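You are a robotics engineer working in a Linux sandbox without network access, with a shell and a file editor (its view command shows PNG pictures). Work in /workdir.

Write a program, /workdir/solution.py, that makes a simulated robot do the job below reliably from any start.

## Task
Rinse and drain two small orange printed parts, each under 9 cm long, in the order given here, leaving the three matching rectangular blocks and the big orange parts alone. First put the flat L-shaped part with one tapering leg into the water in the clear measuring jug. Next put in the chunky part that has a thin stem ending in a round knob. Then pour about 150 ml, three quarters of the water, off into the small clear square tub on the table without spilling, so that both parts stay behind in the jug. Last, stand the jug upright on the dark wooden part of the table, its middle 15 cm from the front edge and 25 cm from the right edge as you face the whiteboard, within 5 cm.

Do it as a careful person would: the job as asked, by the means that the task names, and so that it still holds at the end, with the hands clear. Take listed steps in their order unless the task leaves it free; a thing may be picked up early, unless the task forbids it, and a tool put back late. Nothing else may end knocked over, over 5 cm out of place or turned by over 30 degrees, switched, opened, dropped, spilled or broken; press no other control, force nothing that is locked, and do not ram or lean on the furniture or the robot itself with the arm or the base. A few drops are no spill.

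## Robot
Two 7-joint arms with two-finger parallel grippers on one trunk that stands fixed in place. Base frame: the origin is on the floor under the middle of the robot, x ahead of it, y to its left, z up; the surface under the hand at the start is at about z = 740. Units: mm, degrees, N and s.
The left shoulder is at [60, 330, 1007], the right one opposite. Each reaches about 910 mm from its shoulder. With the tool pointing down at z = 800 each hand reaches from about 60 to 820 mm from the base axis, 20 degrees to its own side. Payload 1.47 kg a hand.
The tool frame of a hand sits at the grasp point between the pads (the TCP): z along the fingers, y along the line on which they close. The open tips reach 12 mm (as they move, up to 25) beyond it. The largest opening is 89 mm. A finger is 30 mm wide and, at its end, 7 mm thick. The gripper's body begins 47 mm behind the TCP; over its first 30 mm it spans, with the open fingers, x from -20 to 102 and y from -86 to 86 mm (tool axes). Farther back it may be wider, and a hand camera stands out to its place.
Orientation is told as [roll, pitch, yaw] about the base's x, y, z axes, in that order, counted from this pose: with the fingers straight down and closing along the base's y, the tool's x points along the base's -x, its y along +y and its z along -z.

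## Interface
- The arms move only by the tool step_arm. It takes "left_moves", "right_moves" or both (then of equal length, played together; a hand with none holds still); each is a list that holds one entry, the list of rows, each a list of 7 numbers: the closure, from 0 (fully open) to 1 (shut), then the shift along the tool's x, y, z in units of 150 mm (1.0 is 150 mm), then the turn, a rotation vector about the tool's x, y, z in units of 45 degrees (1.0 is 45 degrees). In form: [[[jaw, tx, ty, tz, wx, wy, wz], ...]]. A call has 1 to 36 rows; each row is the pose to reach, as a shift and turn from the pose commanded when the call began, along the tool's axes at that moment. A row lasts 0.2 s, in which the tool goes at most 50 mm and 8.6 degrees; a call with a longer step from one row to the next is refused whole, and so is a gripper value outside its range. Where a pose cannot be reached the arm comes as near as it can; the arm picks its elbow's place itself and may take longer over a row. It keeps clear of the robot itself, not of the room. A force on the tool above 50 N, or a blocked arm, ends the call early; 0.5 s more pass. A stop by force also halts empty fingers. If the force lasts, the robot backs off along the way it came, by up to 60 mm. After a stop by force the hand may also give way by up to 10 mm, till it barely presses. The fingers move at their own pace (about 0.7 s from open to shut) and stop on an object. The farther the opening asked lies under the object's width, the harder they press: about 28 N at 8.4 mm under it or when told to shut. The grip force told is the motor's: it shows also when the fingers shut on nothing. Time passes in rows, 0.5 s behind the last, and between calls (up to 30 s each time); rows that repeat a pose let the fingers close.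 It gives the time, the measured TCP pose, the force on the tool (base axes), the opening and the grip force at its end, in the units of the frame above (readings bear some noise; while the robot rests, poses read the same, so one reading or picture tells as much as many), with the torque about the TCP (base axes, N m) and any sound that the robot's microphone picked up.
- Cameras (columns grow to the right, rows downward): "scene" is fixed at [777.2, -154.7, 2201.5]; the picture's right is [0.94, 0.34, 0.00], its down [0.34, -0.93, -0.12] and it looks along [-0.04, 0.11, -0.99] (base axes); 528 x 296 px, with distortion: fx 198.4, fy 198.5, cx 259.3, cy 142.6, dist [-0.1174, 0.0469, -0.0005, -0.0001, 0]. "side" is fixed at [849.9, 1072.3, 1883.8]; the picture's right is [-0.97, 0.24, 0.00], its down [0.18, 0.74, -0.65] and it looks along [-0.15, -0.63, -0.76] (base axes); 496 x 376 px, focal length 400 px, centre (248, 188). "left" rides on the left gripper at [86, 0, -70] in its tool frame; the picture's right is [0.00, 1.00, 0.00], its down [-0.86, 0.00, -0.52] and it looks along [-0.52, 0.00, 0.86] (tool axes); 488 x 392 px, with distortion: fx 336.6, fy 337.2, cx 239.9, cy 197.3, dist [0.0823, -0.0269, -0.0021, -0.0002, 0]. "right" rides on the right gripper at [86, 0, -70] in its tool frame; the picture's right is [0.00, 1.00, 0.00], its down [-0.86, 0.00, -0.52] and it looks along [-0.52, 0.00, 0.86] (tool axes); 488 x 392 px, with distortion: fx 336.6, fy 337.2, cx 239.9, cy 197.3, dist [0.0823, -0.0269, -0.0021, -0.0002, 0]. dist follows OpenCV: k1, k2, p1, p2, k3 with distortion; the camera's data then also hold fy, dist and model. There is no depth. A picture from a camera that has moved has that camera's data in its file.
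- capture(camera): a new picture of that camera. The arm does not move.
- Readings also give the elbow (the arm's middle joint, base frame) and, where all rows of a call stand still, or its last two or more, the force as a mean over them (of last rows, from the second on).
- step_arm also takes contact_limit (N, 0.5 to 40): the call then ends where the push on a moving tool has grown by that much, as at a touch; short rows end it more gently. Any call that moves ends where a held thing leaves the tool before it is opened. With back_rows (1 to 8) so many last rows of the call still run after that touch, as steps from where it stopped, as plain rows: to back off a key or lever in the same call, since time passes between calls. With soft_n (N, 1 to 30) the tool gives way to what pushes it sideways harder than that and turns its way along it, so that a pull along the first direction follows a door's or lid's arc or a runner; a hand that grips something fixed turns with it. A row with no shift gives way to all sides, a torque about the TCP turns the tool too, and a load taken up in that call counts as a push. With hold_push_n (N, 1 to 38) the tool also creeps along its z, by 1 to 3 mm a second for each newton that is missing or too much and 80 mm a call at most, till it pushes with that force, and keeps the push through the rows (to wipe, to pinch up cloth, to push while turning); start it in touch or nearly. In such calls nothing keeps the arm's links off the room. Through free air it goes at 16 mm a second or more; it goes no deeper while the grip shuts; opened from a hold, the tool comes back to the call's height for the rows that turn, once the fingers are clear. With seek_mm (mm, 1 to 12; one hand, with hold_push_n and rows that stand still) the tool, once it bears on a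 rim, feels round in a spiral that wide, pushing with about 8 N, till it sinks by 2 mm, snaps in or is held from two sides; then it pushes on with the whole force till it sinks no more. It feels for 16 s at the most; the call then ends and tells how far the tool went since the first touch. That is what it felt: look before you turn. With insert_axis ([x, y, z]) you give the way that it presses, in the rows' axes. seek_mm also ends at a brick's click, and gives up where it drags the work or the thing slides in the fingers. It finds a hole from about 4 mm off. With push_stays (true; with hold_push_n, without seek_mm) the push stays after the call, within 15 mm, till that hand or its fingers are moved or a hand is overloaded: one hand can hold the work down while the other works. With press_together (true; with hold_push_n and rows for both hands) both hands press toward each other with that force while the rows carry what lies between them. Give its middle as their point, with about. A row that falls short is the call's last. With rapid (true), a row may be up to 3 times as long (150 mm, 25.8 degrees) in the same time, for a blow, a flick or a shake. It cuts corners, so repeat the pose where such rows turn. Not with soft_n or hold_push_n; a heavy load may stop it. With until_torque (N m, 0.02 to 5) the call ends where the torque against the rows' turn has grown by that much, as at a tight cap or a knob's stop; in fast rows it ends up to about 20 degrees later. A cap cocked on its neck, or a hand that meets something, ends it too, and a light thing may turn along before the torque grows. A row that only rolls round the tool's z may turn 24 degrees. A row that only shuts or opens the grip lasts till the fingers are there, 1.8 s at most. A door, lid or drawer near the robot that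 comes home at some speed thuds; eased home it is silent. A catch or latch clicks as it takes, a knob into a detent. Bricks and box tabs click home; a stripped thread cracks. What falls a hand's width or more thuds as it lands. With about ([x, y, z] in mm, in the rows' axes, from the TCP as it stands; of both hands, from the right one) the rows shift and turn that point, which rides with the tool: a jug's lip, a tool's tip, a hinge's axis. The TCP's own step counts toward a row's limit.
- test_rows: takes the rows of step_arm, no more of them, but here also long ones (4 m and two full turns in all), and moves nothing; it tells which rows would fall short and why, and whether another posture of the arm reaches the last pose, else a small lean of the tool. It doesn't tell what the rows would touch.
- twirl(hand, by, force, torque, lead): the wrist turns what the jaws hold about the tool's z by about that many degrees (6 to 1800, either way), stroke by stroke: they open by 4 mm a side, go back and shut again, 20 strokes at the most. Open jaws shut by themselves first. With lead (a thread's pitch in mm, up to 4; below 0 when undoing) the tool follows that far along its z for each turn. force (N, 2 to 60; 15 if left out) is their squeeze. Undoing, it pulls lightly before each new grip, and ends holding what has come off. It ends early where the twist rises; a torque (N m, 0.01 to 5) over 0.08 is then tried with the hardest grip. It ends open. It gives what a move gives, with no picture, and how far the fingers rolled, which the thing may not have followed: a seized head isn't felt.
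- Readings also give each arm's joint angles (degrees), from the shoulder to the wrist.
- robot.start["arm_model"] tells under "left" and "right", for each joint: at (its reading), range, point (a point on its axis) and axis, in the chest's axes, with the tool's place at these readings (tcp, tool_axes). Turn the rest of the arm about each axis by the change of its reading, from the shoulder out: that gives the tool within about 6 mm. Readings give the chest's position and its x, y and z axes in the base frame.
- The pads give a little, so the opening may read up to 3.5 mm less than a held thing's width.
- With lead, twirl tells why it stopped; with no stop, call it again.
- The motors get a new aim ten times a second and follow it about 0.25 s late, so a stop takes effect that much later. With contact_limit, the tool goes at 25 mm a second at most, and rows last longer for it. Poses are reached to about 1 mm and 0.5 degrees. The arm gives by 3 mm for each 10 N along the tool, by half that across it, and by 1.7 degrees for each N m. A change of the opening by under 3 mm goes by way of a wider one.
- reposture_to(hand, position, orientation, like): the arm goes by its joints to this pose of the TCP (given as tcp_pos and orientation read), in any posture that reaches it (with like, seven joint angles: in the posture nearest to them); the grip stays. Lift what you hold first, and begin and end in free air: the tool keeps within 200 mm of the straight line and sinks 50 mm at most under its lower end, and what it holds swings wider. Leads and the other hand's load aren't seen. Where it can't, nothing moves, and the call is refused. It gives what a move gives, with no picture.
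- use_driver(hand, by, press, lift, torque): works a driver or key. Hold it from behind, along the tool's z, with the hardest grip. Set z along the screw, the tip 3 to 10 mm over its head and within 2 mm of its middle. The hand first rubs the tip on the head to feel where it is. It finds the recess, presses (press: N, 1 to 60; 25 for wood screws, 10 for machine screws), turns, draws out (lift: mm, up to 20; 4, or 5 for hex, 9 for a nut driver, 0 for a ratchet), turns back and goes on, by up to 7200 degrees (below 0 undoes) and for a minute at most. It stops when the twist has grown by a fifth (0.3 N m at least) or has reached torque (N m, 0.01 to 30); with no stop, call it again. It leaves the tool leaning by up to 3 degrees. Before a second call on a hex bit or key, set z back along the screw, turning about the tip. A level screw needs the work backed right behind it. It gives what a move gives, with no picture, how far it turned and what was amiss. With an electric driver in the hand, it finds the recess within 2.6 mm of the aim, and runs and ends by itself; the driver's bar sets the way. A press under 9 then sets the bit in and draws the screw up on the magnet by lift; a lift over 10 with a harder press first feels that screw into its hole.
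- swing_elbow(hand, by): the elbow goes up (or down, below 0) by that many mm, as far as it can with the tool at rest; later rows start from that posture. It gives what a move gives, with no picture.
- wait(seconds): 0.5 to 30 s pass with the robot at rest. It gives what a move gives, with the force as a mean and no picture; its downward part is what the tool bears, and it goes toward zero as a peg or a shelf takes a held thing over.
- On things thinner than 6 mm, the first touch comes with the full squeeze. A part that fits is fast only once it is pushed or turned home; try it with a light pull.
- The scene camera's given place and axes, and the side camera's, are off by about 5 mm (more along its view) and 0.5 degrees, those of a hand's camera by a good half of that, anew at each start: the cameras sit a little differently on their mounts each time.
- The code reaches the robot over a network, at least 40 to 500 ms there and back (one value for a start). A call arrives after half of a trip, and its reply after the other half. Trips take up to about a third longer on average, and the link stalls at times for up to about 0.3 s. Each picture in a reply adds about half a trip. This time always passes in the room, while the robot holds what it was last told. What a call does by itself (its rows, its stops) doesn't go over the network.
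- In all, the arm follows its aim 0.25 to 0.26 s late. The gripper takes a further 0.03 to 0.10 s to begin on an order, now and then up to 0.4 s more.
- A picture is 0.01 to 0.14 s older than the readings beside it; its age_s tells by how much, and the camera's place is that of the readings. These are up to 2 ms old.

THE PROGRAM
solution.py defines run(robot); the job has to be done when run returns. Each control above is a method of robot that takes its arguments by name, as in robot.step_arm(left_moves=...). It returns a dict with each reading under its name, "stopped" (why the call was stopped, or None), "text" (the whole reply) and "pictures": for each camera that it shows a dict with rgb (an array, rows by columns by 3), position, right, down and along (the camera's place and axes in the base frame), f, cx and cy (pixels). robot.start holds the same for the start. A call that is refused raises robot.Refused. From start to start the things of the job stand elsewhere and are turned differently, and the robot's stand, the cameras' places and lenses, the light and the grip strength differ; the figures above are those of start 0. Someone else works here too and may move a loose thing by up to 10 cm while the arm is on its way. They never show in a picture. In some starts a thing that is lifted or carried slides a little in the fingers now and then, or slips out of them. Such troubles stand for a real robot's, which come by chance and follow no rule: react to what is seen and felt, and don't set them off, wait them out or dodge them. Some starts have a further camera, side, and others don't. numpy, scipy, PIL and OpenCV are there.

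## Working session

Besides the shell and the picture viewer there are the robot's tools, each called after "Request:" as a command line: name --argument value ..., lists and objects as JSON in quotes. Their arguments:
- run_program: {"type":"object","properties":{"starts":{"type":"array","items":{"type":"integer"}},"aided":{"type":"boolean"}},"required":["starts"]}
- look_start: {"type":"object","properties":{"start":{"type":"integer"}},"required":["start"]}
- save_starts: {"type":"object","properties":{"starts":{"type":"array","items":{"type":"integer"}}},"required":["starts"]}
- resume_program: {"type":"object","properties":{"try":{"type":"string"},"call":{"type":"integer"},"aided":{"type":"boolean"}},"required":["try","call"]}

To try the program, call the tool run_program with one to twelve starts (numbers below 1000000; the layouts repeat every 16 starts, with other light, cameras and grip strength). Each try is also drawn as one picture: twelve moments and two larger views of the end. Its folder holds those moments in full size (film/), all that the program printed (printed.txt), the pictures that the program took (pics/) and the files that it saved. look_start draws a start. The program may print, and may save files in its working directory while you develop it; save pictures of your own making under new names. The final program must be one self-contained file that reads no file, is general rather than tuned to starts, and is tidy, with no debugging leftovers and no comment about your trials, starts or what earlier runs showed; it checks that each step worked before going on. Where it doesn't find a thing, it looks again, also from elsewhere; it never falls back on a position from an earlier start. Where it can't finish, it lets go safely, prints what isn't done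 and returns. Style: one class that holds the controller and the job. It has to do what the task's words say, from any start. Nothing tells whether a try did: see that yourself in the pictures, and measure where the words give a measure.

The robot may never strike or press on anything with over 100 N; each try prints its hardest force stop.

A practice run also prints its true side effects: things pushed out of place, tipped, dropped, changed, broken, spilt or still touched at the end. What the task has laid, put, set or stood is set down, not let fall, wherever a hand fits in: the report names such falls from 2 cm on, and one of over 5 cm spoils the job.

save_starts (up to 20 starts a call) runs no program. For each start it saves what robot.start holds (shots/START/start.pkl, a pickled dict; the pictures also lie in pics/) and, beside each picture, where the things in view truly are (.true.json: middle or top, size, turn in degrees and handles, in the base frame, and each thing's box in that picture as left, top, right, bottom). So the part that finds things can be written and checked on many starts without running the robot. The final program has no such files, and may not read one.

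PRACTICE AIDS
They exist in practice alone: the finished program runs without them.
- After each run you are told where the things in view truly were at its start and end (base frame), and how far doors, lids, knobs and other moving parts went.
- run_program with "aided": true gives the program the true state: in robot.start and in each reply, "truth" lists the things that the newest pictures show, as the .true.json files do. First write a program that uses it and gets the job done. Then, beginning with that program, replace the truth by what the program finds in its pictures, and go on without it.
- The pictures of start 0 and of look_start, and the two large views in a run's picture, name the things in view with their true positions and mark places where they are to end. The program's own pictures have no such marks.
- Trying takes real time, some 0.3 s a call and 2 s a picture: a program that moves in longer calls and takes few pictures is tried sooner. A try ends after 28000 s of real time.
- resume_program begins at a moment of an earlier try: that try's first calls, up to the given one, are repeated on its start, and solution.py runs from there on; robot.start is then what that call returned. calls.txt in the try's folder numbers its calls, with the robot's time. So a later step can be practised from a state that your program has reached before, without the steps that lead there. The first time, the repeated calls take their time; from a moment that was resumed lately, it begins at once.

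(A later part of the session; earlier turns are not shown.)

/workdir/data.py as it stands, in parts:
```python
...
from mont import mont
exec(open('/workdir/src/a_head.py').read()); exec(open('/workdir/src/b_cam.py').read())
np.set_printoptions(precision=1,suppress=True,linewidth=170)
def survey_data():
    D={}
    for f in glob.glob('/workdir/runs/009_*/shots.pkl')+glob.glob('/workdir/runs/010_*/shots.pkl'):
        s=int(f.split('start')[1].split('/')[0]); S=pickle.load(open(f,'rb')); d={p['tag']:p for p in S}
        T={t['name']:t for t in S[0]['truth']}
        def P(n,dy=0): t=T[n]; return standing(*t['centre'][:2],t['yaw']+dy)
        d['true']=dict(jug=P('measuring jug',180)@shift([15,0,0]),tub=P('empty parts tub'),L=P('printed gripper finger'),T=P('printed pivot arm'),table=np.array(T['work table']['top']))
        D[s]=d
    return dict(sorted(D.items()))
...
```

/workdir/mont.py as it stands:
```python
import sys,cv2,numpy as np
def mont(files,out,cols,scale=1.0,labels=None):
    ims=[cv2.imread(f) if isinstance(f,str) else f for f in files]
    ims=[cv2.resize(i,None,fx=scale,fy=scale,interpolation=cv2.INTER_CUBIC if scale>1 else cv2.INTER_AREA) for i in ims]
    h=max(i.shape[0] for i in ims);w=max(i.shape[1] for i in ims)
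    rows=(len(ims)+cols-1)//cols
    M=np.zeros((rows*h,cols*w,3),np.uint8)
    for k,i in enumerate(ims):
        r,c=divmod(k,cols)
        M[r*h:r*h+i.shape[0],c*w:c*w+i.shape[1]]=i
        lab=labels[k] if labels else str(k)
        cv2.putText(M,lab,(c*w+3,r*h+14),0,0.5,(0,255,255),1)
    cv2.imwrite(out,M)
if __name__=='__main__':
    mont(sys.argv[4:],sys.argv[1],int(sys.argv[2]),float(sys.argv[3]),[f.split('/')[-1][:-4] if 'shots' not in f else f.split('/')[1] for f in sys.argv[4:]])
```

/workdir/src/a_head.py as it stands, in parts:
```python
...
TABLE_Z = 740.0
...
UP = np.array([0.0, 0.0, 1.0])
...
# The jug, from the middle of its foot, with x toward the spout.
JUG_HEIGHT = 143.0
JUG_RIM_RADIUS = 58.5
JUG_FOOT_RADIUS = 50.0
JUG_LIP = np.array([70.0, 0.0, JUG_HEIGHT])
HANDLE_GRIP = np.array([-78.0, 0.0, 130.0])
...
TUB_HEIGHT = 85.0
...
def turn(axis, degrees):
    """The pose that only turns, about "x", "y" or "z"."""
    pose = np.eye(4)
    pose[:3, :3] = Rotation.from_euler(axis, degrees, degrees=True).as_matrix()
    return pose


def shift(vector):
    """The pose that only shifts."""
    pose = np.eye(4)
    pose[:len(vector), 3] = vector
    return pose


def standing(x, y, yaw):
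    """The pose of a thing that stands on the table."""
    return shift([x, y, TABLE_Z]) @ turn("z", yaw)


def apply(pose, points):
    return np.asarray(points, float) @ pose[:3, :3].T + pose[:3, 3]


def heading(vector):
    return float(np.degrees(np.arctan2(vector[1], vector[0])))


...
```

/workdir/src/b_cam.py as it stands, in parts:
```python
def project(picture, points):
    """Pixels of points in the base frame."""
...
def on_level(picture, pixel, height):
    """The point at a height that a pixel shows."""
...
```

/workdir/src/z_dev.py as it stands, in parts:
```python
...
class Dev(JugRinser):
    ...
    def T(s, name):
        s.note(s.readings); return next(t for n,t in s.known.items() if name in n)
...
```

View /workdir/v/a.png

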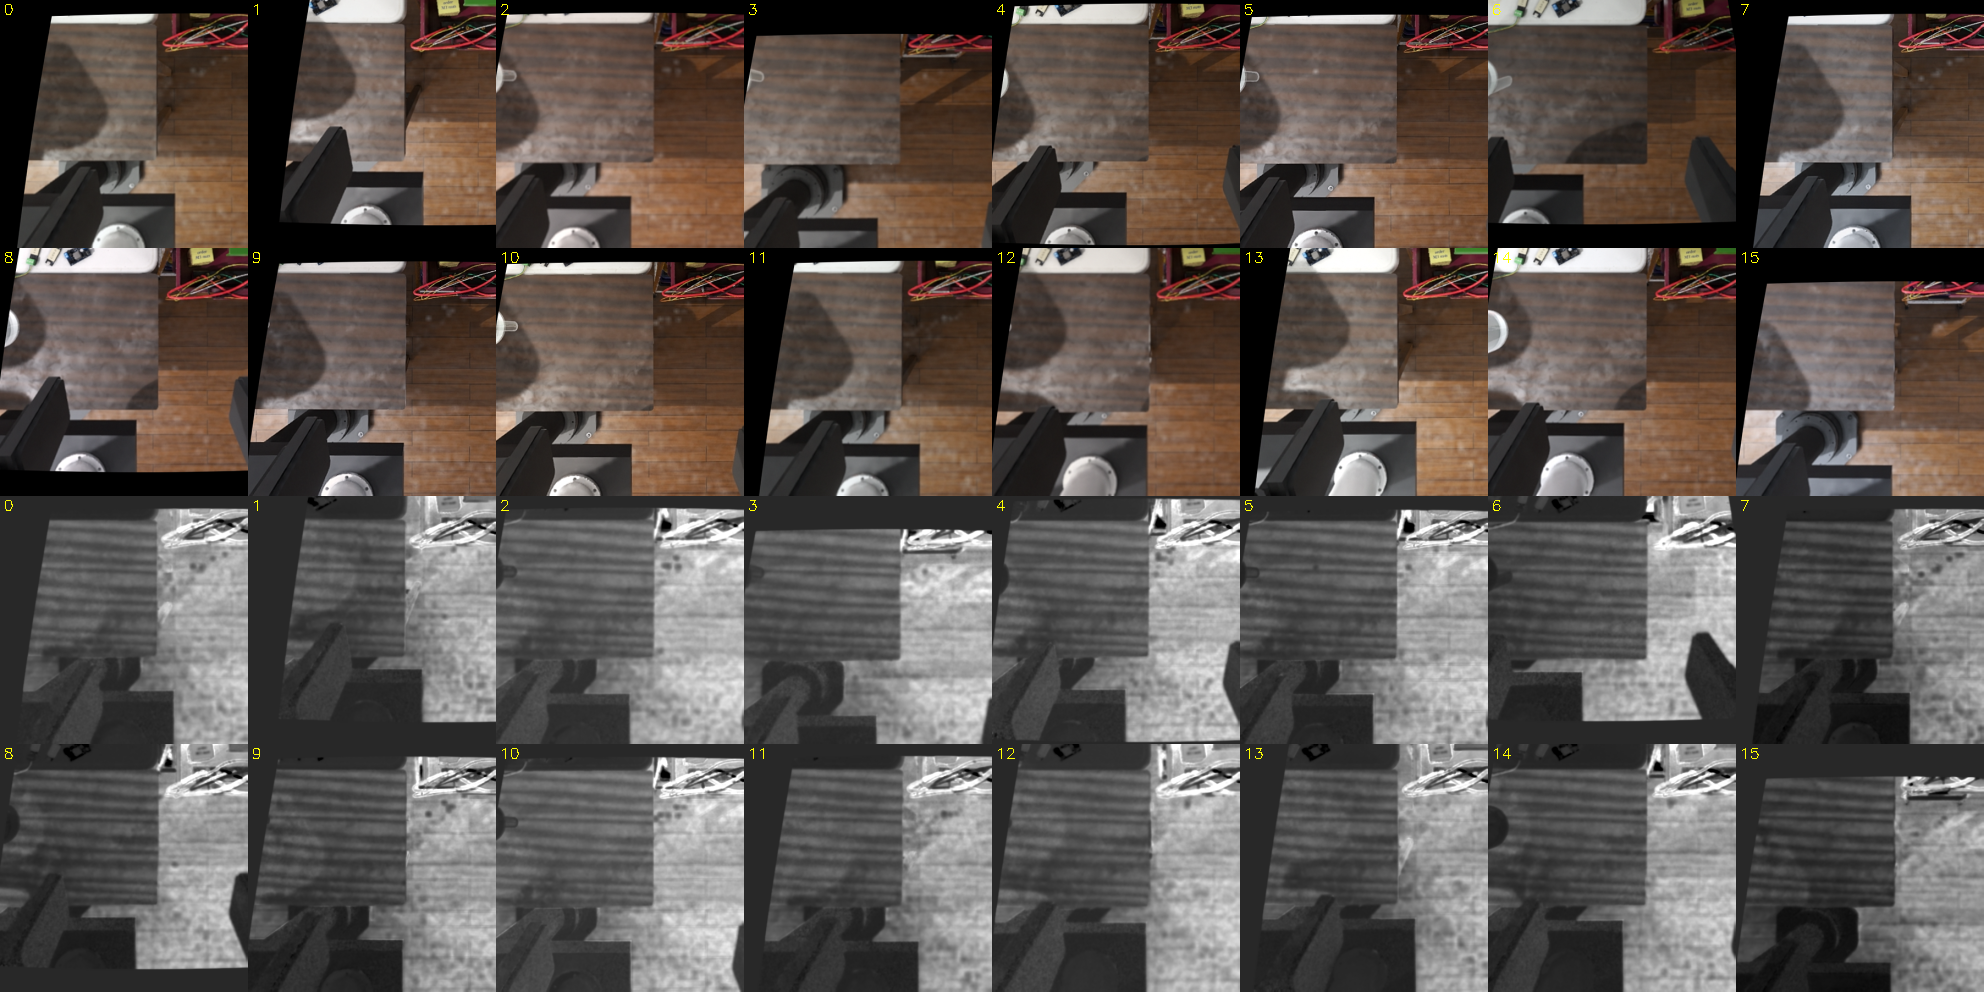

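```bash
cd /workdir; cat > src/b_see.py <<'E'
def sample(image, pixels, outside=0.0):
    """The image's values at an array of pixels."""
    places = pixels.reshape(-1, pixels.shape[-2], 2).astype(np.float32)
    return cv2.remap(image, places, None, cv2.INTER_LINEAR, borderValue=outside).reshape(pixels.shape[:-1])


def flatten(picture, image, pose, half, step):
    """A square of the image laid on the xy plane of a pose, with rows along x and columns along y."""
    span = np.arange(-half, half + step / 2, step)
    x, y = np.meshgrid(span, span, indexing="ij")
    return sample(image, project(picture, apply(pose, np.stack([x, y, 0 * x], -1))))


def log_colours(picture, blur):
    return np.log(cv2.GaussianBlur(picture["rgb"].astype(np.float32), (0, 0), blur) + 6)


def climb(score, sizes):
    """The values near zero at which a score is highest, and that score."""
    simplex = np.vstack([np.zeros(len(sizes)), np.diag(sizes)])
    found = minimize(lambda values: -score(values), simplex[0], method="Nelder-Mead",
                     options=dict(initial_simplex=simplex, xatol=0.15, fatol=1e-3, maxfev=100 * len(sizes)))
    return found.x, -found.fun


def nudge(pose, values):
    """The pose shifted in x and y and turned about the vertical."""
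    return shift(pose[:3, 3] + [values[0], values[1], 0]) @ turn("z", values[2]) @ shift(-pose[:3, 3]) @ pose


def find_corner(picture):
    """The pose of the table's front right corner and its contrast: the floor is redder than the dark wood."""
    colours = log_colours(picture, 1.0)
    redness = colours[..., 0] - colours[..., 2]
    centre = on_level(picture, (picture["cx"], picture["cy"]), TABLE_Z)
    best = (0.0, None)
    for yaw in np.arange(-12, 12.1, 1.5):
        frame = standing(*centre[:2], yaw)
        flat = flatten(picture, redness, frame, 330, 2.0)

        def mean(x0, x1, y0, y1):
            box = cv2.blur(flat, ((y1 - y0) // 2, (x1 - x0) // 2), anchor=(0, 0))
            return np.roll(box, (-x0 // 2, -y0 // 2), (0, 1))

        side = mean(0, 220, -10, 0) - mean(0, 220, 0, 10)
        front = mean(-14, 0, 0, 34) - mean(0, 14, 0, 34)
        beyond = mean(-24, -4, -20, 0) - mean(-24, -4, 0, 20)
        contrast = np.minimum(side, 1.5 * front - np.abs(beyond)) + 0.5 * (side + front)
        cell = np.unravel_index(np.argmax(contrast), contrast.shape)
        if contrast[cell] > best[0]:
            best = (contrast[cell], frame @ shift(2.0 * np.array(cell) - 331))
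    return best


def silhouette(picture, bodies, pose, spacing):
    """Points on the outline of joined convex bodies, and the outline's outward normals in the picture."""
    placed = [apply(pose, body) for body in bodies]
    pixels = [project(picture, body).astype(np.float32) for body in placed]
    hulls = [cv2.convexHull(flat, returnPoints=False)[:, 0] for flat in pixels]
    points, normals = [], []
    for n, (body, flat, hull) in enumerate(zip(placed, pixels, hulls)):
        loop = np.r_[hull, hull[0]]
        sides = np.diff(flat[loop], axis=0)
        lengths = np.linalg.norm(sides, axis=1) + 1e-6
        at = np.interp(np.arange(spacing / 2, lengths.sum(), spacing), np.r_[0, np.cumsum(lengths)], np.arange(len(loop)))
        side, share = at.astype(int), at[:, None] % 1
        on_hull = body[loop[side]] * (1 - share) + body[loop[side + 1]] * share
        outward = sides[side][:, ::-1] * [1, -1] / lengths[side, None]
        probes = project(picture, on_hull) + 1.5 * outward
        free = np.ones(len(at), bool)
        for other in set(range(len(bodies))) - {n}:
            corners = pixels[other][hulls[other]]
            edges, to_probe = np.roll(corners, -1, 0) - corners, probes[:, None] - corners
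            free &= (edges[:, 0] * to_probe[..., 1] - edges[:, 1] * to_probe[..., 0]).min(1) < 0
        points.append(on_hull[free])
        normals.append(outward[free])
    return np.concatenate(points), np.concatenate(normals)


def edge_support(picture, paleness, points, normals, reach):
    """The share of an outline that is paler inside than outside, as a clear thing is on dark wood."""
    pixels = project(picture, points)
    step = sample(paleness, pixels - reach * normals, np.nan) - sample(paleness, pixels + reach * normals, np.nan)
    return np.maximum(np.nan_to_num(step / (np.abs(step) + 0.15)), -0.2).mean(-1)


def fit_vessel(picture, bodies, pose, moved=nudge, sizes=(4, 4, 6), blurs=(3.0, 1.2)):
    """Fits a clear vessel's outline to the picture. Gives the support and the pose."""
    for blur in blurs:
        paleness = log_colours(picture, blur)[..., 2].copy()
        values, support = climb(lambda values: edge_support(
            picture, paleness, *silhouette(picture, bodies, moved(pose, values), 5), 1.5 * blur), np.array(sizes) * blur / 3)
        pose = moved(pose, values)
    return support, pose


def find_vessel(picture, vessel, low, high):
    """The best match of an upright vessel between two corners of the table. Gives the support and the pose."""
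    paleness = log_colours(picture, 2.0)[..., 2].copy()
    offsets = np.array([(x, y, 0) for x in range(-22, 23, 4) for y in range(-22, 23, 4)], float)
    found = []
    for x, y in itertools.product(*(np.arange(a + 22, b + 22, 48) for a, b in zip(low, high))):
        for yaw in vessel["search yaws"]:
            pose = standing(x, y, yaw)
            points, normals = silhouette(picture, vessel["bodies"][:1], pose, 8)
            support = edge_support(picture, paleness, points + offsets[:, None], normals, 3.0)
            found.append((support.max(), shift(offsets[support.argmax()]) @ pose))
    fits = []
    for _, pose in sorted(found, key=lambda match: -match[0])[:2]:
        pose = fit_vessel(picture, vessel["bodies"][:1], pose, blurs=(2.0,))[1]
        turned = [pose @ turn("z", yaw) for yaw in vessel["fit yaws"]]
        supports = [edge_support(picture, paleness, *silhouette(picture, vessel["bodies"], p, 4), 3.0) for p in turned]
        fits.append(fit_vessel(picture, vessel["bodies"], turned[np.argmax(supports)], blurs=(2.0, 1.2)))
    return max(fits, key=lambda match: match[0])


E
cat > src/b_models.py <<'E'
def rounded(x, y, half_x, half_y, radius, steps=4):
    """The outline of a rectangle with round corners."""
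    angles = np.radians(np.arange(4)[:, None] * 90 + np.linspace(0, 90, steps))
    signs = np.array([[1, 1], [-1, 1], [-1, -1], [1, -1]])[:, None]
    arcs = radius * np.stack([np.cos(angles), np.sin(angles)], -1)
    return ([x, y] + signs * [half_x - radius, half_y - radius] + arcs).reshape(-1, 2)


def disc(x, y, radius, steps=10):
    return rounded(x, y, radius, radius, radius, steps)


def solid(*levels):
    """The corners of a convex body from pairs of a height and an outline."""
    return np.concatenate([np.column_stack([outline, np.full(len(outline), z)]) for z, outline in levels])


def prism(outline, low, high):
    return solid((low, outline), (high, outline))


JUG = {"bodies": [solid((0, disc(0, 0, JUG_FOOT_RADIUS)), (JUG_HEIGHT, disc(0, 0, JUG_RIM_RADIUS))),
                  solid((100, [(56, 0)]), (JUG_HEIGHT, [(45, 37), (45, -37), (67, 10), (67, -10), (70, 0)])),
                  prism(rounded(-76, 0, 24, 10.5, 3), 127, 135), prism(rounded(-93, 0, 7, 10.5, 3), 25, 130)],
       "search yaws": (0,), "fit yaws": range(0, 360, 5)}
TUB = {"bodies": [solid((0, rounded(0, 0, 27, 27, 10)), (TUB_HEIGHT, rounded(0, 0, 37, 37, 14)))],
       "search yaws": (0, 30, 60), "fit yaws": range(0, 90, 10)}


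E
cat > p1.py <<'E'
from data import *
exec(open('src/b_models.py').read()); exec(open('src/b_see.py').read())
def draw(pic,bodies,pose,im=None,col=(0,255,0)):
    im=pic['rgb'][...,::-1].copy() if im is None else im
    P,N=silhouette(pic,bodies,pose,5)
    for u in project(pic,P): cv2.circle(im,(int(round(u[0])),int(round(u[1]))),0,col,-1)
    return im
def err(p,t,m=360): 
    d=p[:2,3]-t[:2,3]; return '%5.1f %5.1f %4.0f'%(*d,(heading(p[:3,0])-heading(t[:3,0])+m/2)%m-m/2)
if __name__=='__main__':
  D=survey_data()
  for s,d in D.items():
    t=time.time(); c,p=find_corner(d['corner']); g=apply(p,[150,250,0]); T=d['true']
    line='%2d corner %.2f %s %.0f |'%(s,c,g[:2]-T['table'][:2]+[343,360],heading(p[:3,0]))
    for v in('woodL','woodR'):
        a,p=find_vessel(d[v],JUG,(280,-400),(660,450)); line+=' %s J %.2f %s'%(v[-1],a,err(p,T['jug']))
        a,p=find_vessel(d[v],TUB,(280,-400),(660,450)); line+=' T %.2f %s |'%(a,err(p,T['tub'],90))
    print(line,'%.1fs'%(time.time()-t))
E
python3 p1.py
```

```text
 0 corner 0.61 [ 377.8 -348.4] -3 | L J 0.77   4.0   3.0    0 T 0.81   3.6   3.1   -0 | R J 0.68   4.3   1.9    0 T 0.78   5.1   0.5    1 | 6.1s
 1 corner 0.50 [ 313.  -277.3] 6 | L J 0.69   0.8  -0.6    0 T 0.54   3.1  -4.2    1 | R J 0.63   1.4   1.8    1 T 0.37 190.6 -182.2  -31 | 6.8s
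 2 corner 0.63 [362.4 -78.8] -12 | L J 0.60  -3.2  -8.8  -43 T 0.75  -3.6  -1.6    0 | R J 0.71   2.9  -0.1    0 T 0.71   2.2   0.9   -1 | 6.8s
 3 corner 0.62 [2.4 0.7] 0 | L J 0.64   3.4  -8.0 -177 T 0.79   1.3  -3.4    0 | R J 0.74  -1.5   3.1   -0 T 0.79  -2.8   2.7   -3 | 6.5s
 4 corner 0.59 [10.3  1.1] 0 | L J 0.53   2.7  -1.3    4 T 0.82   3.1  -2.7    0 | R J 0.65   2.2   0.4    0 T 0.82   3.5   0.2   -0 | 7.0s
 5 corner 0.67 [382.9 -57.4] -4 | L J 0.62   0.1  -7.3  -43 T 0.78  -1.0  -2.0   -0 | R J 0.75   0.3   1.1    0 T 0.61  -1.1   1.0   -4 | 6.5s
 6 corner 0.66 [ 4.6 -5.7] 0 | L J 0.32 -53.7 296.8  -47 T 0.84   1.2  -1.4   -0 | R J 0.60  -1.9  -3.2    1 T 0.78  -2.8  -3.2    0 | 7.1s
 7 corner 0.52 [ 363.5 -340. ] 0 | L J 0.76   0.4  -4.5    1 T 0.79   0.6  -3.2    0 | R J 0.66  -0.8   4.0    0 T 0.77   0.6   2.7    0 | 6.6s
 8 corner 0.53 [16.4 -3.4] -2 | L J 0.49   2.3   6.4  152 T 0.84   4.1   2.9   -1 | R J 0.71  -1.3  -0.6   -0 T 0.81   0.3  -2.8    1 | 5.5s
 9 corner 0.51 [ 324.8 -282.2] 3 | L J 0.77   0.1  -2.6    0 T 0.80   0.3  -2.5   -0 | R J 0.79   2.9  -1.0   -0 T 0.61   4.3  -7.7   -2 | 6.5s
10 corner 0.62 [358.1 -77.2] -12 | L J 0.68  -2.1  -2.3  178 T 0.82  -1.1   1.2   -1 | R J 0.79  -1.1  -0.6    1 T 0.78  -1.7  -4.4   -0 | 6.1s
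11 corner 0.64 [ 377.  -353.9] -3 | L J 0.75   0.9  -2.3   -0 T 0.75   1.9  -0.2    0 | R J 0.74  -0.5   0.4   -0 T 0.77   1.4  -1.3   -1 | 5.7s
12 corner 0.56 [ 322.6 -282.9] 3 | L J 0.71  -3.2  -7.4    1 T 0.82  -2.4  -4.2    0 | R J 0.69  -1.2  -0.5    0 T 0.73  -1.9   0.6   -0 | 6.3s
13 corner 0.43 [ 354.8 -298.1] -4 | L J 0.80   2.8  -2.5    1 T 0.79   4.1  -0.2    0 | R J 0.71   2.5  -0.3    1 T 0.70   4.5  -4.1    5 | 6.2s
14 corner 0.58 [ 347.6 -304.8] -3 | L J 0.65   1.6  -2.9   -0 T 0.77   0.6  -2.4    1 | R J 0.76   0.3  -3.4   -1 T 0.62   2.8  -5.7    2 | 6.3s
15 corner 0.54 [ 5.9 -4.4] 0 | L J 0.76  -5.0   0.3    0 T 0.81  -4.9   1.4    1 | R J 0.68   0.9  -0.6   -0 T 0.76   1.0  -0.5    1 | 5.7s
```

```bash
cd /workdir; python3 - <<'E'
s=open('src/b_see.py').read()
a=s.index('def find_corner'); b=s.index('def silhouette')
s=s[:a]+'''def find_corner(picture):
    """The contrast and the pose of the table's front right corner: the floor is redder than the dark wood."""
    colours = log_colours(picture, 1.0)
    redness = colours[..., 0] - colours[..., 2]
    centre = on_level(picture, (picture["cx"], picture["cy"]), TABLE_Z)

    def mean(flat, x0, x1, y0, y1):
        box = cv2.blur(flat, ((y1 - y0) // 2, (x1 - x0) // 2), anchor=(0, 0), borderType=cv2.BORDER_CONSTANT)
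        return np.roll(box, (-x0 // 2, -y0 // 2), (0, 1))

    found = []
    for yaw in np.arange(-12, 12.1, 1.0):
        frame = standing(*centre[:2], yaw)
        flat = flatten(picture, redness, frame, 330, 2.0)
        seen = mean(flatten(picture, np.ones_like(redness), frame, 330, 2.0), -24, 160, -20, 34) > 0.99
        side = np.clip(mean(flat, 0, 6, -6, 0) - mean(flat, 0, 6, 0, 6), -0.4, 0.4)
        front = np.clip(mean(flat, -10, 0, 0, 4) - mean(flat, 0, 10, 0, 4), -0.4, 0.4)
        side, front, beyond = mean(side, 0, 220, 0, 2), mean(front, 0, 2, 4, 34), mean(side, -26, -8, 0, 2)
        contrast = seen * (np.minimum(side, 1.5 * front - np.abs(beyond)) + side)
        cell = np.unravel_index(np.argmax(contrast), contrast.shape)
        found.append((contrast[cell], frame @ shift(2.0 * np.array(cell) - 331)))
    return max(found, key=lambda match: match[0])


'''+s[b:]
open('src/b_see.py','w').write(s)
E
cat > p2.py <<'E'
from p1 import *
D=survey_data()
for s,d in D.items():
    t=time.time(); c,p=find_corner(d['corner']); g=apply(p,[150,250,0]); T=d['true']
    line='%2d corner %.2f %s %.0f %.1fs neg %.2f %.2f|'%(s,c,g[:2]-T['table'][:2]+[343,360],heading(p[:3,0]),time.time()-t,find_corner(d['woodR'])[0],find_corner(d['Rsurvey'])[0])
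    for v,k,M,m in(('jugtop','jug',JUG,360),('overjug','jug',JUG,360),('prehandle','jug',JUG,360),('tubtop','tub',TUB,90),('parkL','tub',TUB,90)):
        x=T[k][:2,3]
        a,p=find_vessel(d[v],M,x-115,x+115); line+=' %s %.2f %s |'%(v[:4],a,err(p,T[k],m))
    print(line,'%.1fs'%(time.time()-t))
E
python3 p2.py
```

```text
 0 corner 0.31 [8.4 0.4] 1 1.1s neg 0.34 0.62| jugt 0.71   2.1   3.3    1 | over 0.46   1.5   1.8 -130 | preh 0.64   0.2  -3.0  140 | tubt 0.81   3.3   0.7    0 | park 0.80   2.9   6.2    2 | 9.4s
 1 corner 0.33 [16.7 -0.9] -1 1.2s neg 0.28 0.49| jugt 0.62  -0.1   4.4    1 | over 0.56  -2.0  -1.1   -1 | preh 0.40   2.8  -2.0 -133 | tubt 0.80   0.6  -1.9    0 | park 0.84   1.9  -1.4    1 | 9.1s
 2 corner 0.45 [ 7.6 -2.8] 0 1.6s neg 0.28 0.36| jugt 0.57   2.3   3.3    0 | over 0.37   0.8  -1.7   -3 | preh 0.43  -0.7  -2.8 -132 | tubt 0.60  -2.7   0.1    0 | park 0.82  -3.2  -8.3    2 | 9.2s
 3 corner 0.49 [2.4 0.7] 0 1.5s neg 0.25 0.56| jugt 0.62  -3.1   1.8    1 | over 0.40   0.1  -6.2   -1 | preh 0.46   3.9   0.7 -134 | tubt 0.73   0.3  -3.3    0 | park 0.84   3.1  -5.5   -3 | 10.4s
 4 corner 0.50 [14.3  1.1] 0 1.0s neg 0.22 0.36| jugt 0.65   2.3   0.4   -0 | over 0.44   0.6  -5.3    0 | preh 0.65  -1.4   2.4 -160 | tubt 0.78   0.3  -3.7   -0 | park 0.78   3.5  -2.8   -2 | 9.9s
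 5 corner 0.51 [ 7.8 -0.4] 0 1.5s neg 0.28 0.50| jugt 0.55   0.5   3.0    0 | over 0.37   2.3   0.2   -3 | preh 0.42   0.3  -4.5  158 | tubt 0.68  -1.9  -1.4   -0 | park 0.83   0.6  -4.4   -5 | 8.6s
 6 corner 0.49 [ 4.6 -5.7] 0 1.1s neg 0.37 0.62| jugt 0.52  -1.3  -1.7    1 | over 0.47  -1.1   2.1    0 | preh 0.41  -2.2  -1.1  145 | tubt 0.83  -0.5  -1.8   -0 | park 0.86   1.5  -2.4    1 | 7.5s
 7 corner 0.33 [-8.5  0. ] 0 1.3s neg 0.37 0.68| jugt 0.63  -3.3   2.4    1 | over 0.41  -4.9  -1.5 -135 | preh 0.43   1.1   2.4   -0 | tubt 0.76  -1.9  -2.3    1 | park 0.78   2.8  -5.1    8 | 10.0s
 8 corner 0.47 [16.4 -3.6] -1 1.5s neg 0.36 0.47| jugt 0.60  -0.5  -2.9    6 | over 0.57  -0.2   1.5    1 | preh 0.66   0.3   0.8 -143 | tubt 0.83   1.4  -0.4   -0 | park 0.78   5.2  12.9   10 | 10.5s
 9 corner 0.44 [10.1 -2.8] 0 1.4s neg 0.27 0.49| jugt 0.72   2.4   1.1    1 | over 0.44  -3.2   2.1 -139 | preh 0.60  -0.0  -3.7   -0 | tubt 0.80  -0.3  -1.1    0 | park 0.85  -1.1  -0.8   -0 | 10.0s
10 corner 0.46 [ 2.8 -1.5] 0 1.2s neg 0.29 0.43| jugt 0.71  -2.0   0.2    1 | over 0.39  -2.9  -0.6 -128 | preh 0.49   0.1   2.3 -175 | tubt 0.78  -0.8   0.3   -0 | park 0.86  -2.1   0.2   -3 | 10.9s
11 corner 0.35 [ 7.8 -2.6] 0 1.8s neg 0.38 0.63| jugt 0.66  -0.1   0.8    1 | over 0.40   2.3  -4.0   -2 | preh 0.47  -0.9   2.5 -129 | tubt 0.69   1.0  -0.9    0 | park 0.83   1.8  -1.9   -4 | 11.1s
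12 corner 0.37 [10.9 -5.3] -1 1.7s neg 0.33 0.44| jugt 0.62  -0.4   2.1    0 | over 0.38  -1.3  -2.5   -2 | preh 0.46   0.9  -2.1 -152 | tubt 0.72  -3.6  -1.6    0 | park 0.77  -1.4  -8.3   -7 | 11.9s
13 corner 0.36 [13.2 -3. ] 0 2.1s neg 0.52 0.52| jugt 0.75   1.1   1.8    0 | over 0.49   0.5  -4.3   -1 | preh 0.75   1.1   1.8    0 | tubt 0.76   3.1  -2.1    0 | park 0.82   4.1   1.9    0 | 13.8s
14 corner 0.45 [16.9 -4.2] -1 1.7s neg 0.38 0.41| jugt 0.72   0.2  -4.1   -1 | over 0.56  -3.2  -0.8   -1 | preh 0.55   1.4  -3.0   -0 | tubt 0.83   0.6  -2.3    0 | park 0.83   2.3  -3.0    0 | 12.6s
15 corner 0.48 [ 7.9 -4.4] 0 1.8s neg 0.23 0.48| jugt 0.56   0.6   2.3    0 | over 0.44  -3.9  -0.8 -130 | preh 0.42  -0.3  -4.6 -164 | tubt 0.78  -2.5   0.7    0 | park 0.78  -6.1   0.3   -0 | 13.0s
```

```bash
cd /workdir; cat > p3.py <<'E'
from p1 import *
D=survey_data(); ims=[]; lab=[]
def big(pic,M,p,k=3,r=110):
    im=cv2.resize(pic['rgb'][...,::-1],None,fx=k,fy=k,interpolation=cv2.INTER_CUBIC)
    P,N=silhouette(pic,M['bodies'],p,6); U=project(pic,P)
    for u in U: cv2.circle(im,(int((u[0]+.5)*k),int((u[1]+.5)*k)),1,(0,255,0),-1)
    c=(U.min(0)+U.max(0))/2
    return cv2.getRectSubPix(im,(2*r*k,2*r*k),tuple((c*k).tolist()))
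if __name__=='__main__':
  for s,v,r in((6,'jugtop',130),(8,'jugtop',130),(2,'jugtop',130),(6,'woodR',130),(4,'prehandle',150),(9,'prehandle',150),(2,'overjug',150),(2,'tubtop',130)):
    d=D[s]; k='tub' if 'tub' in v else 'jug'; M=TUB if k=='tub' else JUG
    a,p=fit_vessel(d[v],M['bodies'],d['true'][k]); ims.append(cv2.resize(big(d[v],M,p,r=r),(490,490),interpolation=cv2.INTER_AREA)); lab.append('%d %s %.2f %s'%(s,v,a,err(p,d['true'][k])))
  mont(ims,'v/a.png',4,1,lab)
E
python3 p3.py
```

```text
(no output)
```

View /workdir/v/a.png

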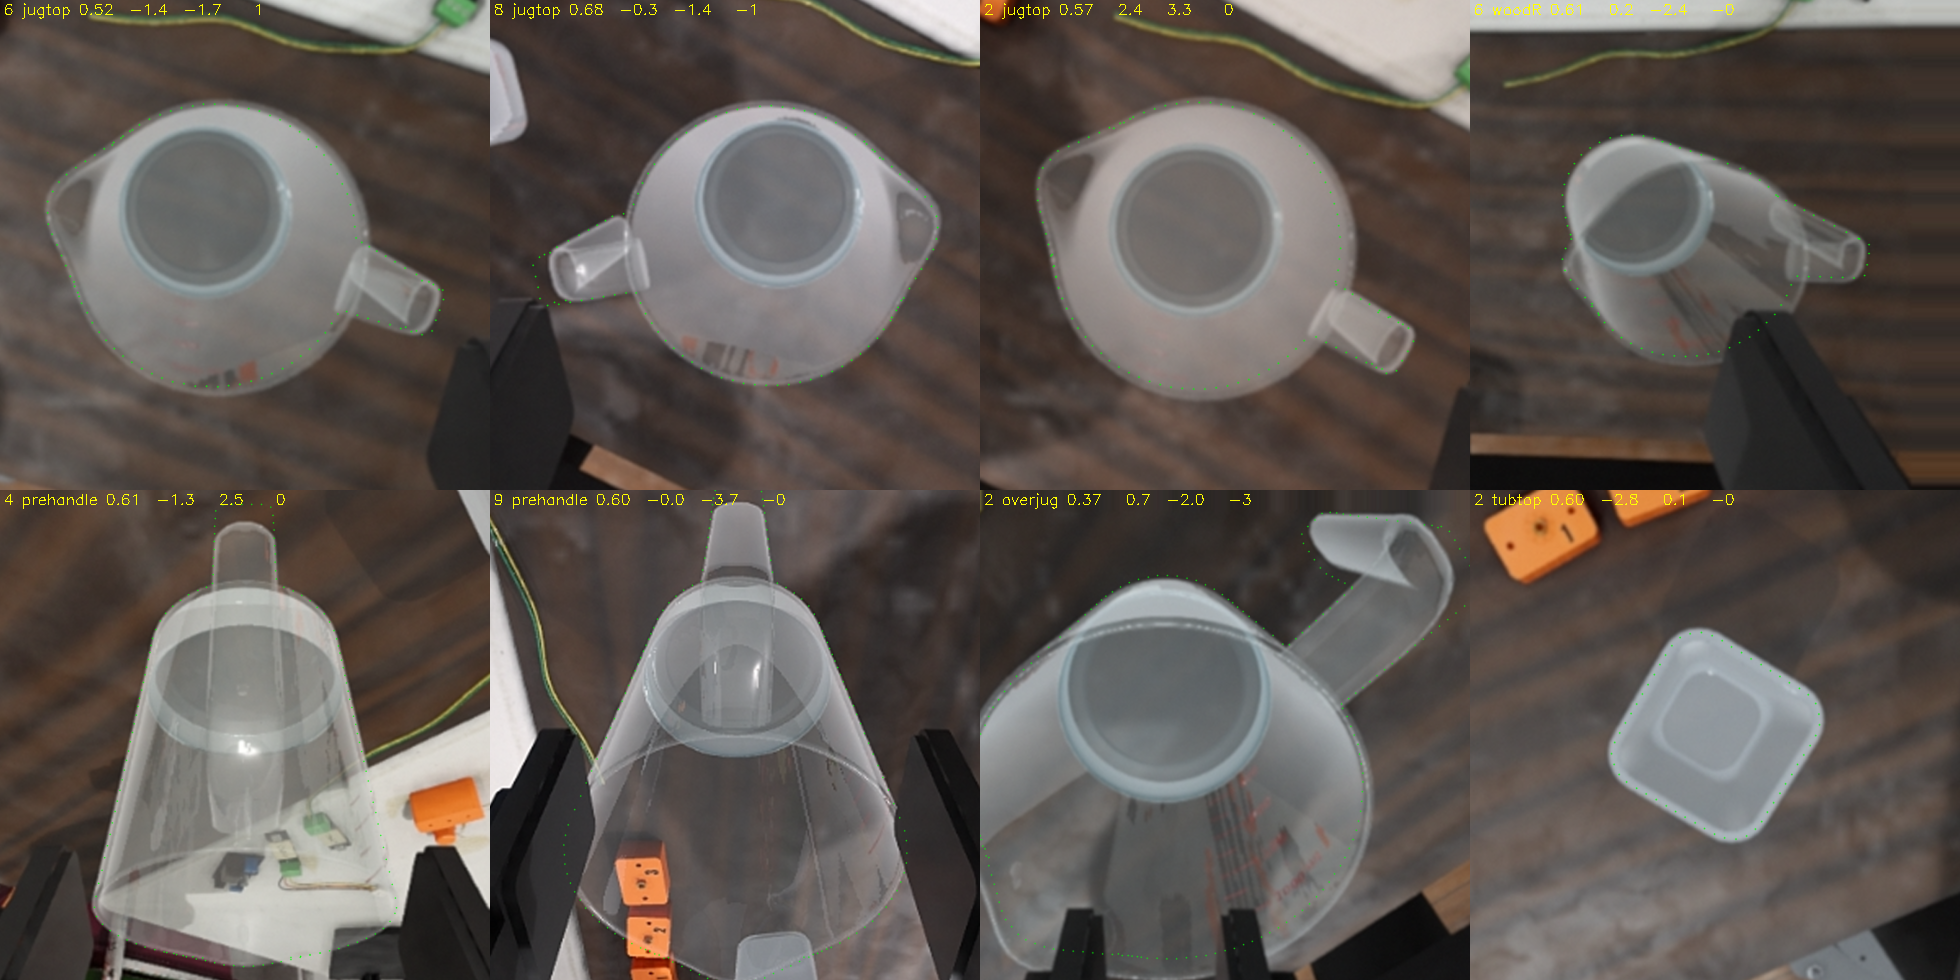

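```bash
cd /workdir; cat > p4.py <<'E'
from p1 import *
D=survey_data()
print({(t['name'],tuple(t['size'])) for d in D.values() for t in d['scene']['truth'] if 'size' in t and t['name'] in('measuring jug','empty parts tub','printed gripper finger','printed pivot arm')})
def jug(p):
    R,F,H,tip,sx,sy,hx,hz,hw,lx,lz,sz,tw=p
    return [solid((0,disc(0,0,F)),(H,disc(0,0,R))),solid((sz,[(F+(R-F)*sz/H,0)]),(H,[(sx,sy),(sx,-sy),(tip-3,tw),(tip-3,-tw),(tip,0)])),
      solid((hz,rounded((-52+hx+8)/2,0,(-52-hx-8)/2,hw,1,2)),(hz-12,rounded((-52+hx)/2,0,(-52-hx)/2,hw,1,2))),
      solid((hz-12,rounded(hx+5,0,5,hw,3,2)),(lz,rounded(lx+4,0,4,hw-2,3,2)))]
def tub(p):
    a,r,b,rb,H=p
    return [solid((0,rounded(0,0,b,b,rb)),(H,rounded(0,0,a,a,r)))]
for name,f,p0,views,st in(('jug',jug,[60,49,144,72,45,39,-98,135,10.5,-96,30,100,10],('jugtop','overjug','prehandle','woodR'),[1,1,1,1,2,2,2,2,.7,2,4,10,2]),('tub',tub,[38,14,27,10,85],('tubtop','parkL','woodL'),[1,2,1,2,1])):
  p=np.array(p0,float); st=np.array(st,float)
  items=[[d[v],log_colours(d[v],1.2)[...,2].copy(),d['true'][name]] for s,d in D.items() for v in views if (s,v)!=(13,'prehandle') and s%4!=3]
  for it in range(3):
    B=f(p); sup=[]
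    for x in items: a,x[2]=fit_vessel(x[0],B,x[2],blurs=(2.5,1.2) if it==0 else (1.2,)); sup.append(a)
    print(name,p,np.mean(np.reshape(sup,(-1,len(views))),0)*100)
    def tot(p):
        B=f(p); return np.mean([edge_support(x[0],x[1],*silhouette(x[0],B,x[2],5),1.8) for x in items])
    for k in range(len(p)):
        c=[p+np.eye(len(p))[k]*st[k]*m for m in(-2,-1,-.5,0,.5,1,2)]; p=c[np.argmax([tot(q) for q in c])]
  print(name,p)
E
python3 p4.py
```

```text
{('printed gripper finger', (68.0, 64.0, 15.0)), ('printed pivot arm', (46.0, 65.0, 26.0)), ('measuring jug', (173.0, 120.0, 145.0)), ('empty parts tub', (70.0, 70.0, 85.0))}Traceback (most recent call last):
  File "/workdir/p4.py", line 18, in <module>
    print(name,p,np.mean(np.reshape(sup,(-1,len(views))),0)*100)
                         ~~~~~~~~~~^^^^^^^^^^^^^^^^^^^^^
    return _wrapfunc(a, 'reshape', shape, order=order)
    return _wrapit(obj, method, *args, **kwds)
    result = getattr(arr, method)(*args, **kwds)
ValueError: cannot reshape array of size 47 into shape (4)
```

```bash
cd /workdir; sed -i "s/if (s,v)!=(13,'prehandle') and s%4!=3/if s!=13 and s%4!=3/; s/\[60,49,144,72/[60,49,145,72/" p4.py; time python3 p4.py
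```

```text
{('printed pivot arm', (46.0, 65.0, 26.0)), ('measuring jug', (173.0, 120.0, 145.0)), ('printed gripper finger', (68.0, 64.0, 15.0)), ('empty parts tub', (70.0, 70.0, 85.0))}
jug [ 60.   49.  145.   72.   45.   39.  -98.  135.   10.5 -96.   30.  100.   10. ] [70.8 52.4 50.4 72.4]
jug [ 60.   50.  145.   72.   45.   39.  -98.  136.   10.8 -96.   32.   80.   10. ] [71.8 54.1 51.  73.3]
jug [ 60.   50.  145.   72.   45.   39.  -98.  136.   10.8 -96.   32.   75.   10. ] [71.8 54.1 51.3 73.4]
jug [ 60.   50.  145.   72.   45.   39.  -98.  136.   10.8 -96.   32.   75.   10. ]
tub [38. 14. 27. 10. 85.] [82.9 83.2 80.6]
tub [38. 15. 28. 12. 87.] [83.3 83.7 81.1]
tub [38.  15.  28.5 11.  87.5] [83.2 83.7 81.3]
tub [38.  16.  28.5 10.  87.5]
real	1m21.380s
user	1m20.600s
sys	0m0.722s
```

```bash
cd /workdir; python3 - <<'E'
s=open('src/a_head.py').read()
s=s.replace('JUG_HEIGHT = 143.0','JUG_HEIGHT = 145.0').replace('JUG_RIM_RADIUS = 58.5','JUG_RIM_RADIUS = 60.0').replace('[70.0, 0.0, JUG_HEIGHT]','[72.0, 0.0, JUG_HEIGHT]')
open('src/a_head.py','w').write(s)
s=open('src/b_models.py').read()
a=s.index('JUG = {')
s=s[:a]+'''def printed_part(name, *prisms):
    """A part made of prisms, each an outline and a height, about its centre of mass."""
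    bodies, skin, masses, centres = [], [], [], []
    for outline, height in prisms:
        outline = np.array(outline, float)
        moments = cv2.moments(outline.astype(np.float32))
        masses.append(moments["m00"] * height)
        centres.append([moments["m10"] / moments["m00"], moments["m01"] / moments["m00"], height / 2])
        bodies.append(solid((0, outline), (height, outline)))
        ring = np.concatenate([np.linspace(a, b, int(np.linalg.norm(b - a) / 2) + 1, endpoint=False)
                               for a, b in zip(outline, np.roll(outline, -1, 0))])
        skin.append(solid(*((z, ring) for z in np.linspace(0, height, int(height / 4) + 2))))
    centre = np.average(centres, 0, masses)
    bodies = [body - centre for body in bodies]
    return {"name": name, "bodies": bodies, "skin": np.concatenate(skin) - centre,
            "rests": resting_poses(np.concatenate(bodies))}


def resting_poses(corners):
    """The poses in which a body lies firmly on the plane z = 0, the one on its base first."""
    poses = []
    for *down, offset in sorted(ConvexHull(corners).equations.tolist(), key=lambda face: face[2]):
        pose = shift(-offset * UP)
        pose[:3, :3] = Rotation.align_vectors([-UP], [down])[0].as_matrix()
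        placed = apply(pose, corners)
        foot = cv2.convexHull(placed[placed[:, 2] < 0.3, :2].astype(np.float32))
        if cv2.pointPolygonTest(foot, (0, 0), True) > 1.5 and all(pose[2, :3] @ known[2, :3] < 0.98 for known in poses):
            poses.append(pose)
    return poses


JUG = {"bodies": [solid((0, disc(0, 0, JUG_FOOT_RADIUS)), (JUG_HEIGHT, disc(0, 0, JUG_RIM_RADIUS))),
                  solid((75, [(55, 0)]), (JUG_HEIGHT, [(45, 39), (45, -39), (69, 10), (69, -10), JUG_LIP[:2]])),
                  solid((124, rounded(-75, 0, 23, 10.8, 1)), (136, rounded(-71, 0, 19, 10.8, 1))),
                  solid((32, rounded(-92, 0, 4, 8.8, 3)), (124, rounded(-93, 0, 5, 10.8, 3)))],
       "search yaws": (0,), "fit yaws": range(0, 360, 5)}
TUB = {"bodies": [solid((0, rounded(0, 0, 28.5, 28.5, 10)), (TUB_HEIGHT, rounded(0, 0, 38, 38, 15)))],
       "search yaws": (0, 30, 60), "fit yaws": range(0, 90, 10)}
PARTS = (printed_part("the flat L-shaped part",
                      ([(-32.8, 21.3), (-22.8, 29), (32, 2.5), (33.5, -10), (6.2, -12), (-29.7, 9.2)], 15),
                      ([(33.5, -10), (10.8, -34), (1.7, -29), (1.3, -25), (6.2, -12)], 15)),
         printed_part("the chunky part with the knob",
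                      (rounded(0, -23, 23, 9, 4), 26), (rounded(12, 9, 9, 23, 8), 11), (disc(12, 23, 8, 4), 22)))


'''
s=s.replace('''def prism(outline, low, high):
    return solid((low, outline), (high, outline))


''','')
open('src/b_models.py','w').write(s)
E
cat > src/b_parts.py <<'E'
def orange(picture, purity=0.52):
    """The picture's orange pixels as ones."""
    red, green, blue = cv2.GaussianBlur(picture["rgb"].astype(np.float32), (0, 0), 0.6).transpose(2, 0, 1)
    return ((red - blue > purity * red) & (red > 70) & (green > 0.24 * red) & (green < 0.7 * red)).astype(np.float32)


def shadow(picture, part, pose, centre, half, step):
    """What the part hides of the table from the camera, as flatten lays out the square round centre."""
    size, eye = int(2 * half / step) + 1, picture["position"]
    mask = np.zeros((size, size), np.uint8)
    for body in part["bodies"]:
        rays = apply(pose, body) - eye
        cells = ((eye + rays * (TABLE_Z - eye[2]) / rays[:, 2:])[:, :2] - centre[:2] + half) / step
        cv2.fillConvexPoly(mask, cv2.convexHull(np.int32(cells[:, ::-1] * 16)), 255, cv2.LINE_AA, 4)
    mask = cv2.erode(mask.astype(np.float32) / 255, np.ones((2, 2)))
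    return mask, cv2.dilate(mask, cv2.getStructuringElement(cv2.MORPH_ELLIPSE, (int(11 / step) * 2 + 1,) * 2))


def find_part(picture, part, rests):
    """Places where orange has the part's outline, as pairs of the overlap and the pose, the best first."""
    mask = orange(picture)
    _, _, boxes, middles = cv2.connectedComponentsWithStats(mask.astype(np.uint8))
    found = []
    for box, middle in zip(boxes[1:], middles[1:]):
        ground, place = on_level(picture, middle, TABLE_Z), on_level(picture, middle, TABLE_Z + 10)
        area = box[4] * ((place - picture["position"]) @ picture["along"] / picture["f"]) ** 2
        if not 500 < area < 7000 or not 200 < place[0] < 1000:
            continue
        flat = flatten(picture, mask, shift(ground), 100, 2.0)
        matches = []
        for rest, yaw in itertools.product(rests, range(0, 360, 10)):
            pose = standing(*place[:2], yaw) @ rest
            inner, outer = shadow(picture, part, pose, ground, 70, 2.0)
            hit, near = (cv2.matchTemplate(flat, template, cv2.TM_CCORR) for template in (inner, outer))
            overlap = hit / (inner.sum() + near - hit)
            cell = np.unravel_index(np.argmax(overlap), overlap.shape)
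            matches.append((overlap[cell], shift(2.0 * np.array(cell) - 30) @ pose))
        flat = flatten(picture, mask, shift(ground), 100, 1.0)

        def overlap_at(pose):
            inner, outer = shadow(picture, part, pose, ground, 100, 1.0)
            return (flat * inner).sum() / (inner + flat * (outer - inner)).sum()

        matches.sort(key=lambda match: -match[0])
        fits = [(climb(lambda values: overlap_at(nudge(pose, values)), (1.5, 1.5, 4)), pose)
                for overlap, pose in matches[:len(rests[:3])] if overlap > 0.6]
        found += sorted(((overlap, nudge(pose, values)) for (values, overlap), pose in fits), key=lambda fit: -fit[0])[:1]
    return sorted(found, key=lambda match: -match[0])


E
cat > p5.py <<'E'
from p1 import *
exec(open('src/b_parts.py').read())
D=survey_data()
if __name__=='__main__':
  for P in PARTS: print(P['name'],len(P['skin']),[ (r[2,:3].round(2).tolist(),round(r[2,3],1)) for r in P['rests']], -P['bodies'][0][0]+0)
  off=[np.r_[np.array([-32.8,21.3])-PARTS[0]['bodies'][0][0,:2],0],np.r_[rounded(0,-23,23,9,4)[0]-PARTS[1]['bodies'][0][0,:2],0]]
  for s,d in D.items():
    line='%2d'%s; t=time.time()
    for P,k,o,vs in zip(PARTS,'LT',off,(('Lsurvey','preL','Rsurvey'),('Rsurvey','preT','Lsurvey'))):
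        T=d['true'][k]@shift(o)
        for v in vs:
            F=find_part(d[v],P,P['rests'][:1]); good=[f for f in F if np.linalg.norm(f[1][:2,3]-T[:2,3])<20]; bad=[f[0] for f in F if np.linalg.norm(f[1][:2,3]-T[:2,3])>=20]
            line+=' %s'%v[:4]+(' %.2f %s'%(good[0][0],err(good[0][1],T)) if good else ' -')+' (%.2f) |'%max(bad+[0])
    print(line,'%.1f'%(time.time()-t))
E
python3 p5.py
```

```text
the flat L-shaped part 670 [([0.0, 0.0, 1.0], np.float64(7.5)), ([-0.73, 0.69, 0.0], np.float64(29.5)), ([0.77, 0.63, 0.0], np.float64(19.4)), ([-0.44, -0.9, -0.0], np.float64(14.7)), ([-0.0, 0.0, -1.0], np.float64(7.5))] [ 35.5 -20.9   7.5]
the chunky part with the knob 1176 [([0.0, 0.0, 1.0], np.float64(10.9)), ([-1.0, -0.05, -0.0], np.float64(18.1)), ([0.86, -0.52, 0.0], np.float64(19.6)), ([0.0, 1.0, 0.0], np.float64(22.7)), ([-0.0, -0.09, -1.0], np.float64(14.6))] [-18.5   8.7  10.9]
 0 Lsur 0.91   7.8   1.3    1 (0.77) | preL 0.94   2.6  -2.7   -0 (0.00) | Rsur - (0.81) | Rsur 0.88   5.6  -0.5   -1 (0.00) | preT 0.91   0.7   1.8   -0 (0.00) | Lsur 0.85   4.1   4.4   -0 (0.79) | 3.6
 1 Lsur 0.91   1.5  -6.8   -1 (0.79) | preL 0.94   0.3  -1.0   -1 (0.00) | Rsur - (0.80) | Rsur 0.90   4.4   0.7    0 (0.71) | preT 0.93   3.1  -0.9   -1 (0.00) | Lsur 0.76  -0.5   0.8    1 (0.74) | 4.0
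 2 Lsur 0.92   0.2  -6.3   -1 (0.64) | preL 0.90  -1.4  -5.3   -2 (0.74) | Rsur - (0.79) | Rsur 0.88   1.2  -3.1   -2 (0.00) | preT 0.89  -0.0  -1.6   -1 (0.00) | Lsur - (0.78) | 3.3
 3 Lsur 0.92  -0.1  -5.9    0 (0.70) | preL 0.92  -0.3  -6.2    0 (0.69) | Rsur 0.73  -6.5  -4.9   -1 (0.77) | Rsur 0.86  -3.1   1.2   -0 (0.73) | preT 0.91  -1.6  -0.1   -1 (0.64) | Lsur 0.83   2.3  -5.9   -2 (0.75) | 6.7
 4 Lsur 0.91   4.2  -1.4   -1 (0.63) | preL 0.92   1.2  -2.0   -1 (0.68) | Rsur 0.81   4.4   2.8   -1 (0.79) | Rsur 0.89   2.6  -0.1   -2 (0.71) | preT 0.93   2.0  -1.5   -1 (0.00) | Lsur - (0.81) | 3.8
 5 Lsur 0.92   2.1  -4.1   -1 (0.64) | preL 0.91   0.7   0.4   -1 (0.00) | Rsur 0.91   2.0   3.7   -2 (0.79) | Rsur 0.91  -0.3   0.5   -1 (0.80) | preT 0.91  -0.3   0.9   -1 (0.00) | Lsur - (0.79) | 3.8
 6 Lsur 0.91   2.2  -0.4   -1 (0.64) | preL 0.93  -0.7   1.5   -1 (0.00) | Rsur - (0.77) | Rsur 0.90  -2.0  -7.0    1 (0.63) | preT 0.92  -1.0  -5.4   -1 (0.00) | Lsur - (0.79) | 4.1
 7 Lsur 0.92  -1.5  -5.9   -0 (0.77) | preL 0.92  -1.4  -5.8   -1 (0.77) | Rsur - (0.82) | Rsur 0.89   0.7   0.9   -0 (0.00) | preT 0.90  -1.8  -0.9    0 (0.00) | Lsur 0.91   1.4  -6.0    0 (0.72) | 6.2
 8 Lsur 0.91   4.7   4.0   -1 (0.68) | preL 0.93   0.1   2.7   -1 (0.00) | Rsur - (0.66) | Rsur - (0.64) | preT 0.85  -1.3  -2.9   -2 (0.62) | Lsur - (0.80) | 3.2
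 9 Lsur 0.91   1.4  -5.9   -1 (0.68) | preL 0.92  -0.3  -4.5   -1 (0.66) | Rsur - (0.76) | Rsur 0.90   3.1  -2.1   -1 (0.00) | preT 0.92   0.1  -3.0   -0 (0.61) | Lsur - (0.80) | 4.2
10 Lsur 0.90   2.0   0.3   -0 (0.64) | preL 0.90   0.9  -0.7   -1 (0.00) | Rsur - (0.79) | Rsur 0.89  -2.4  -2.4   -2 (0.00) | preT 0.92  -2.1  -1.1   -0 (0.00) | Lsur - (0.73) | 2.8
11 Lsur 0.84  -0.5  -4.5   -1 (0.65) | preL 0.90  -0.5  -4.1   -1 (0.65) | Rsur - (0.79) | Rsur 0.88  -0.9  -2.7   -1 (0.00) | preT 0.90   2.4  -1.3   -1 (0.68) | Lsur - (0.77) | 4.6
12 Lsur 0.91  -4.2  -5.9    0 (0.65) | preL 0.90  -0.6  -2.7   -1 (0.77) | Rsur - (0.82) | Rsur 0.90  -2.3  -1.2   -1 (0.67) | preT 0.92  -1.5  -0.9   -1 (0.65) | Lsur - (0.72) | 4.5
13 Lsur 0.90   5.3   1.7   -1 (0.80) | preL 0.93   2.9   0.2   -1 (0.00) | Rsur - (0.74) | Rsur 0.84   3.8  -3.1    0 (0.70) | preT 0.84   4.4  -2.9    0 (0.70) | Lsur 0.91   4.9  -2.8   -0 (0.79) | 5.1
14 Lsur 0.91   0.8  -5.1   -0 (0.67) | preL 0.94   1.0  -0.6   -1 (0.00) | Rsur 0.87   1.2  -9.4   -0 (0.79) | Rsur 0.89   1.5  -5.0   -1 (0.72) | preT 0.95   2.8  -1.3   -1 (0.00) | Lsur - (0.77) | 3.3
15 Lsur 0.92  -6.2   2.6   -1 (0.64) | preL 0.93  -4.3   1.4   -0 (0.67) | Rsur - (0.84) | Rsur 0.88  -0.4  -2.8   -1 (0.66) | preT 0.93   1.6  -1.4   -1 (0.00) | Lsur - (0.79) | 4.1
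```

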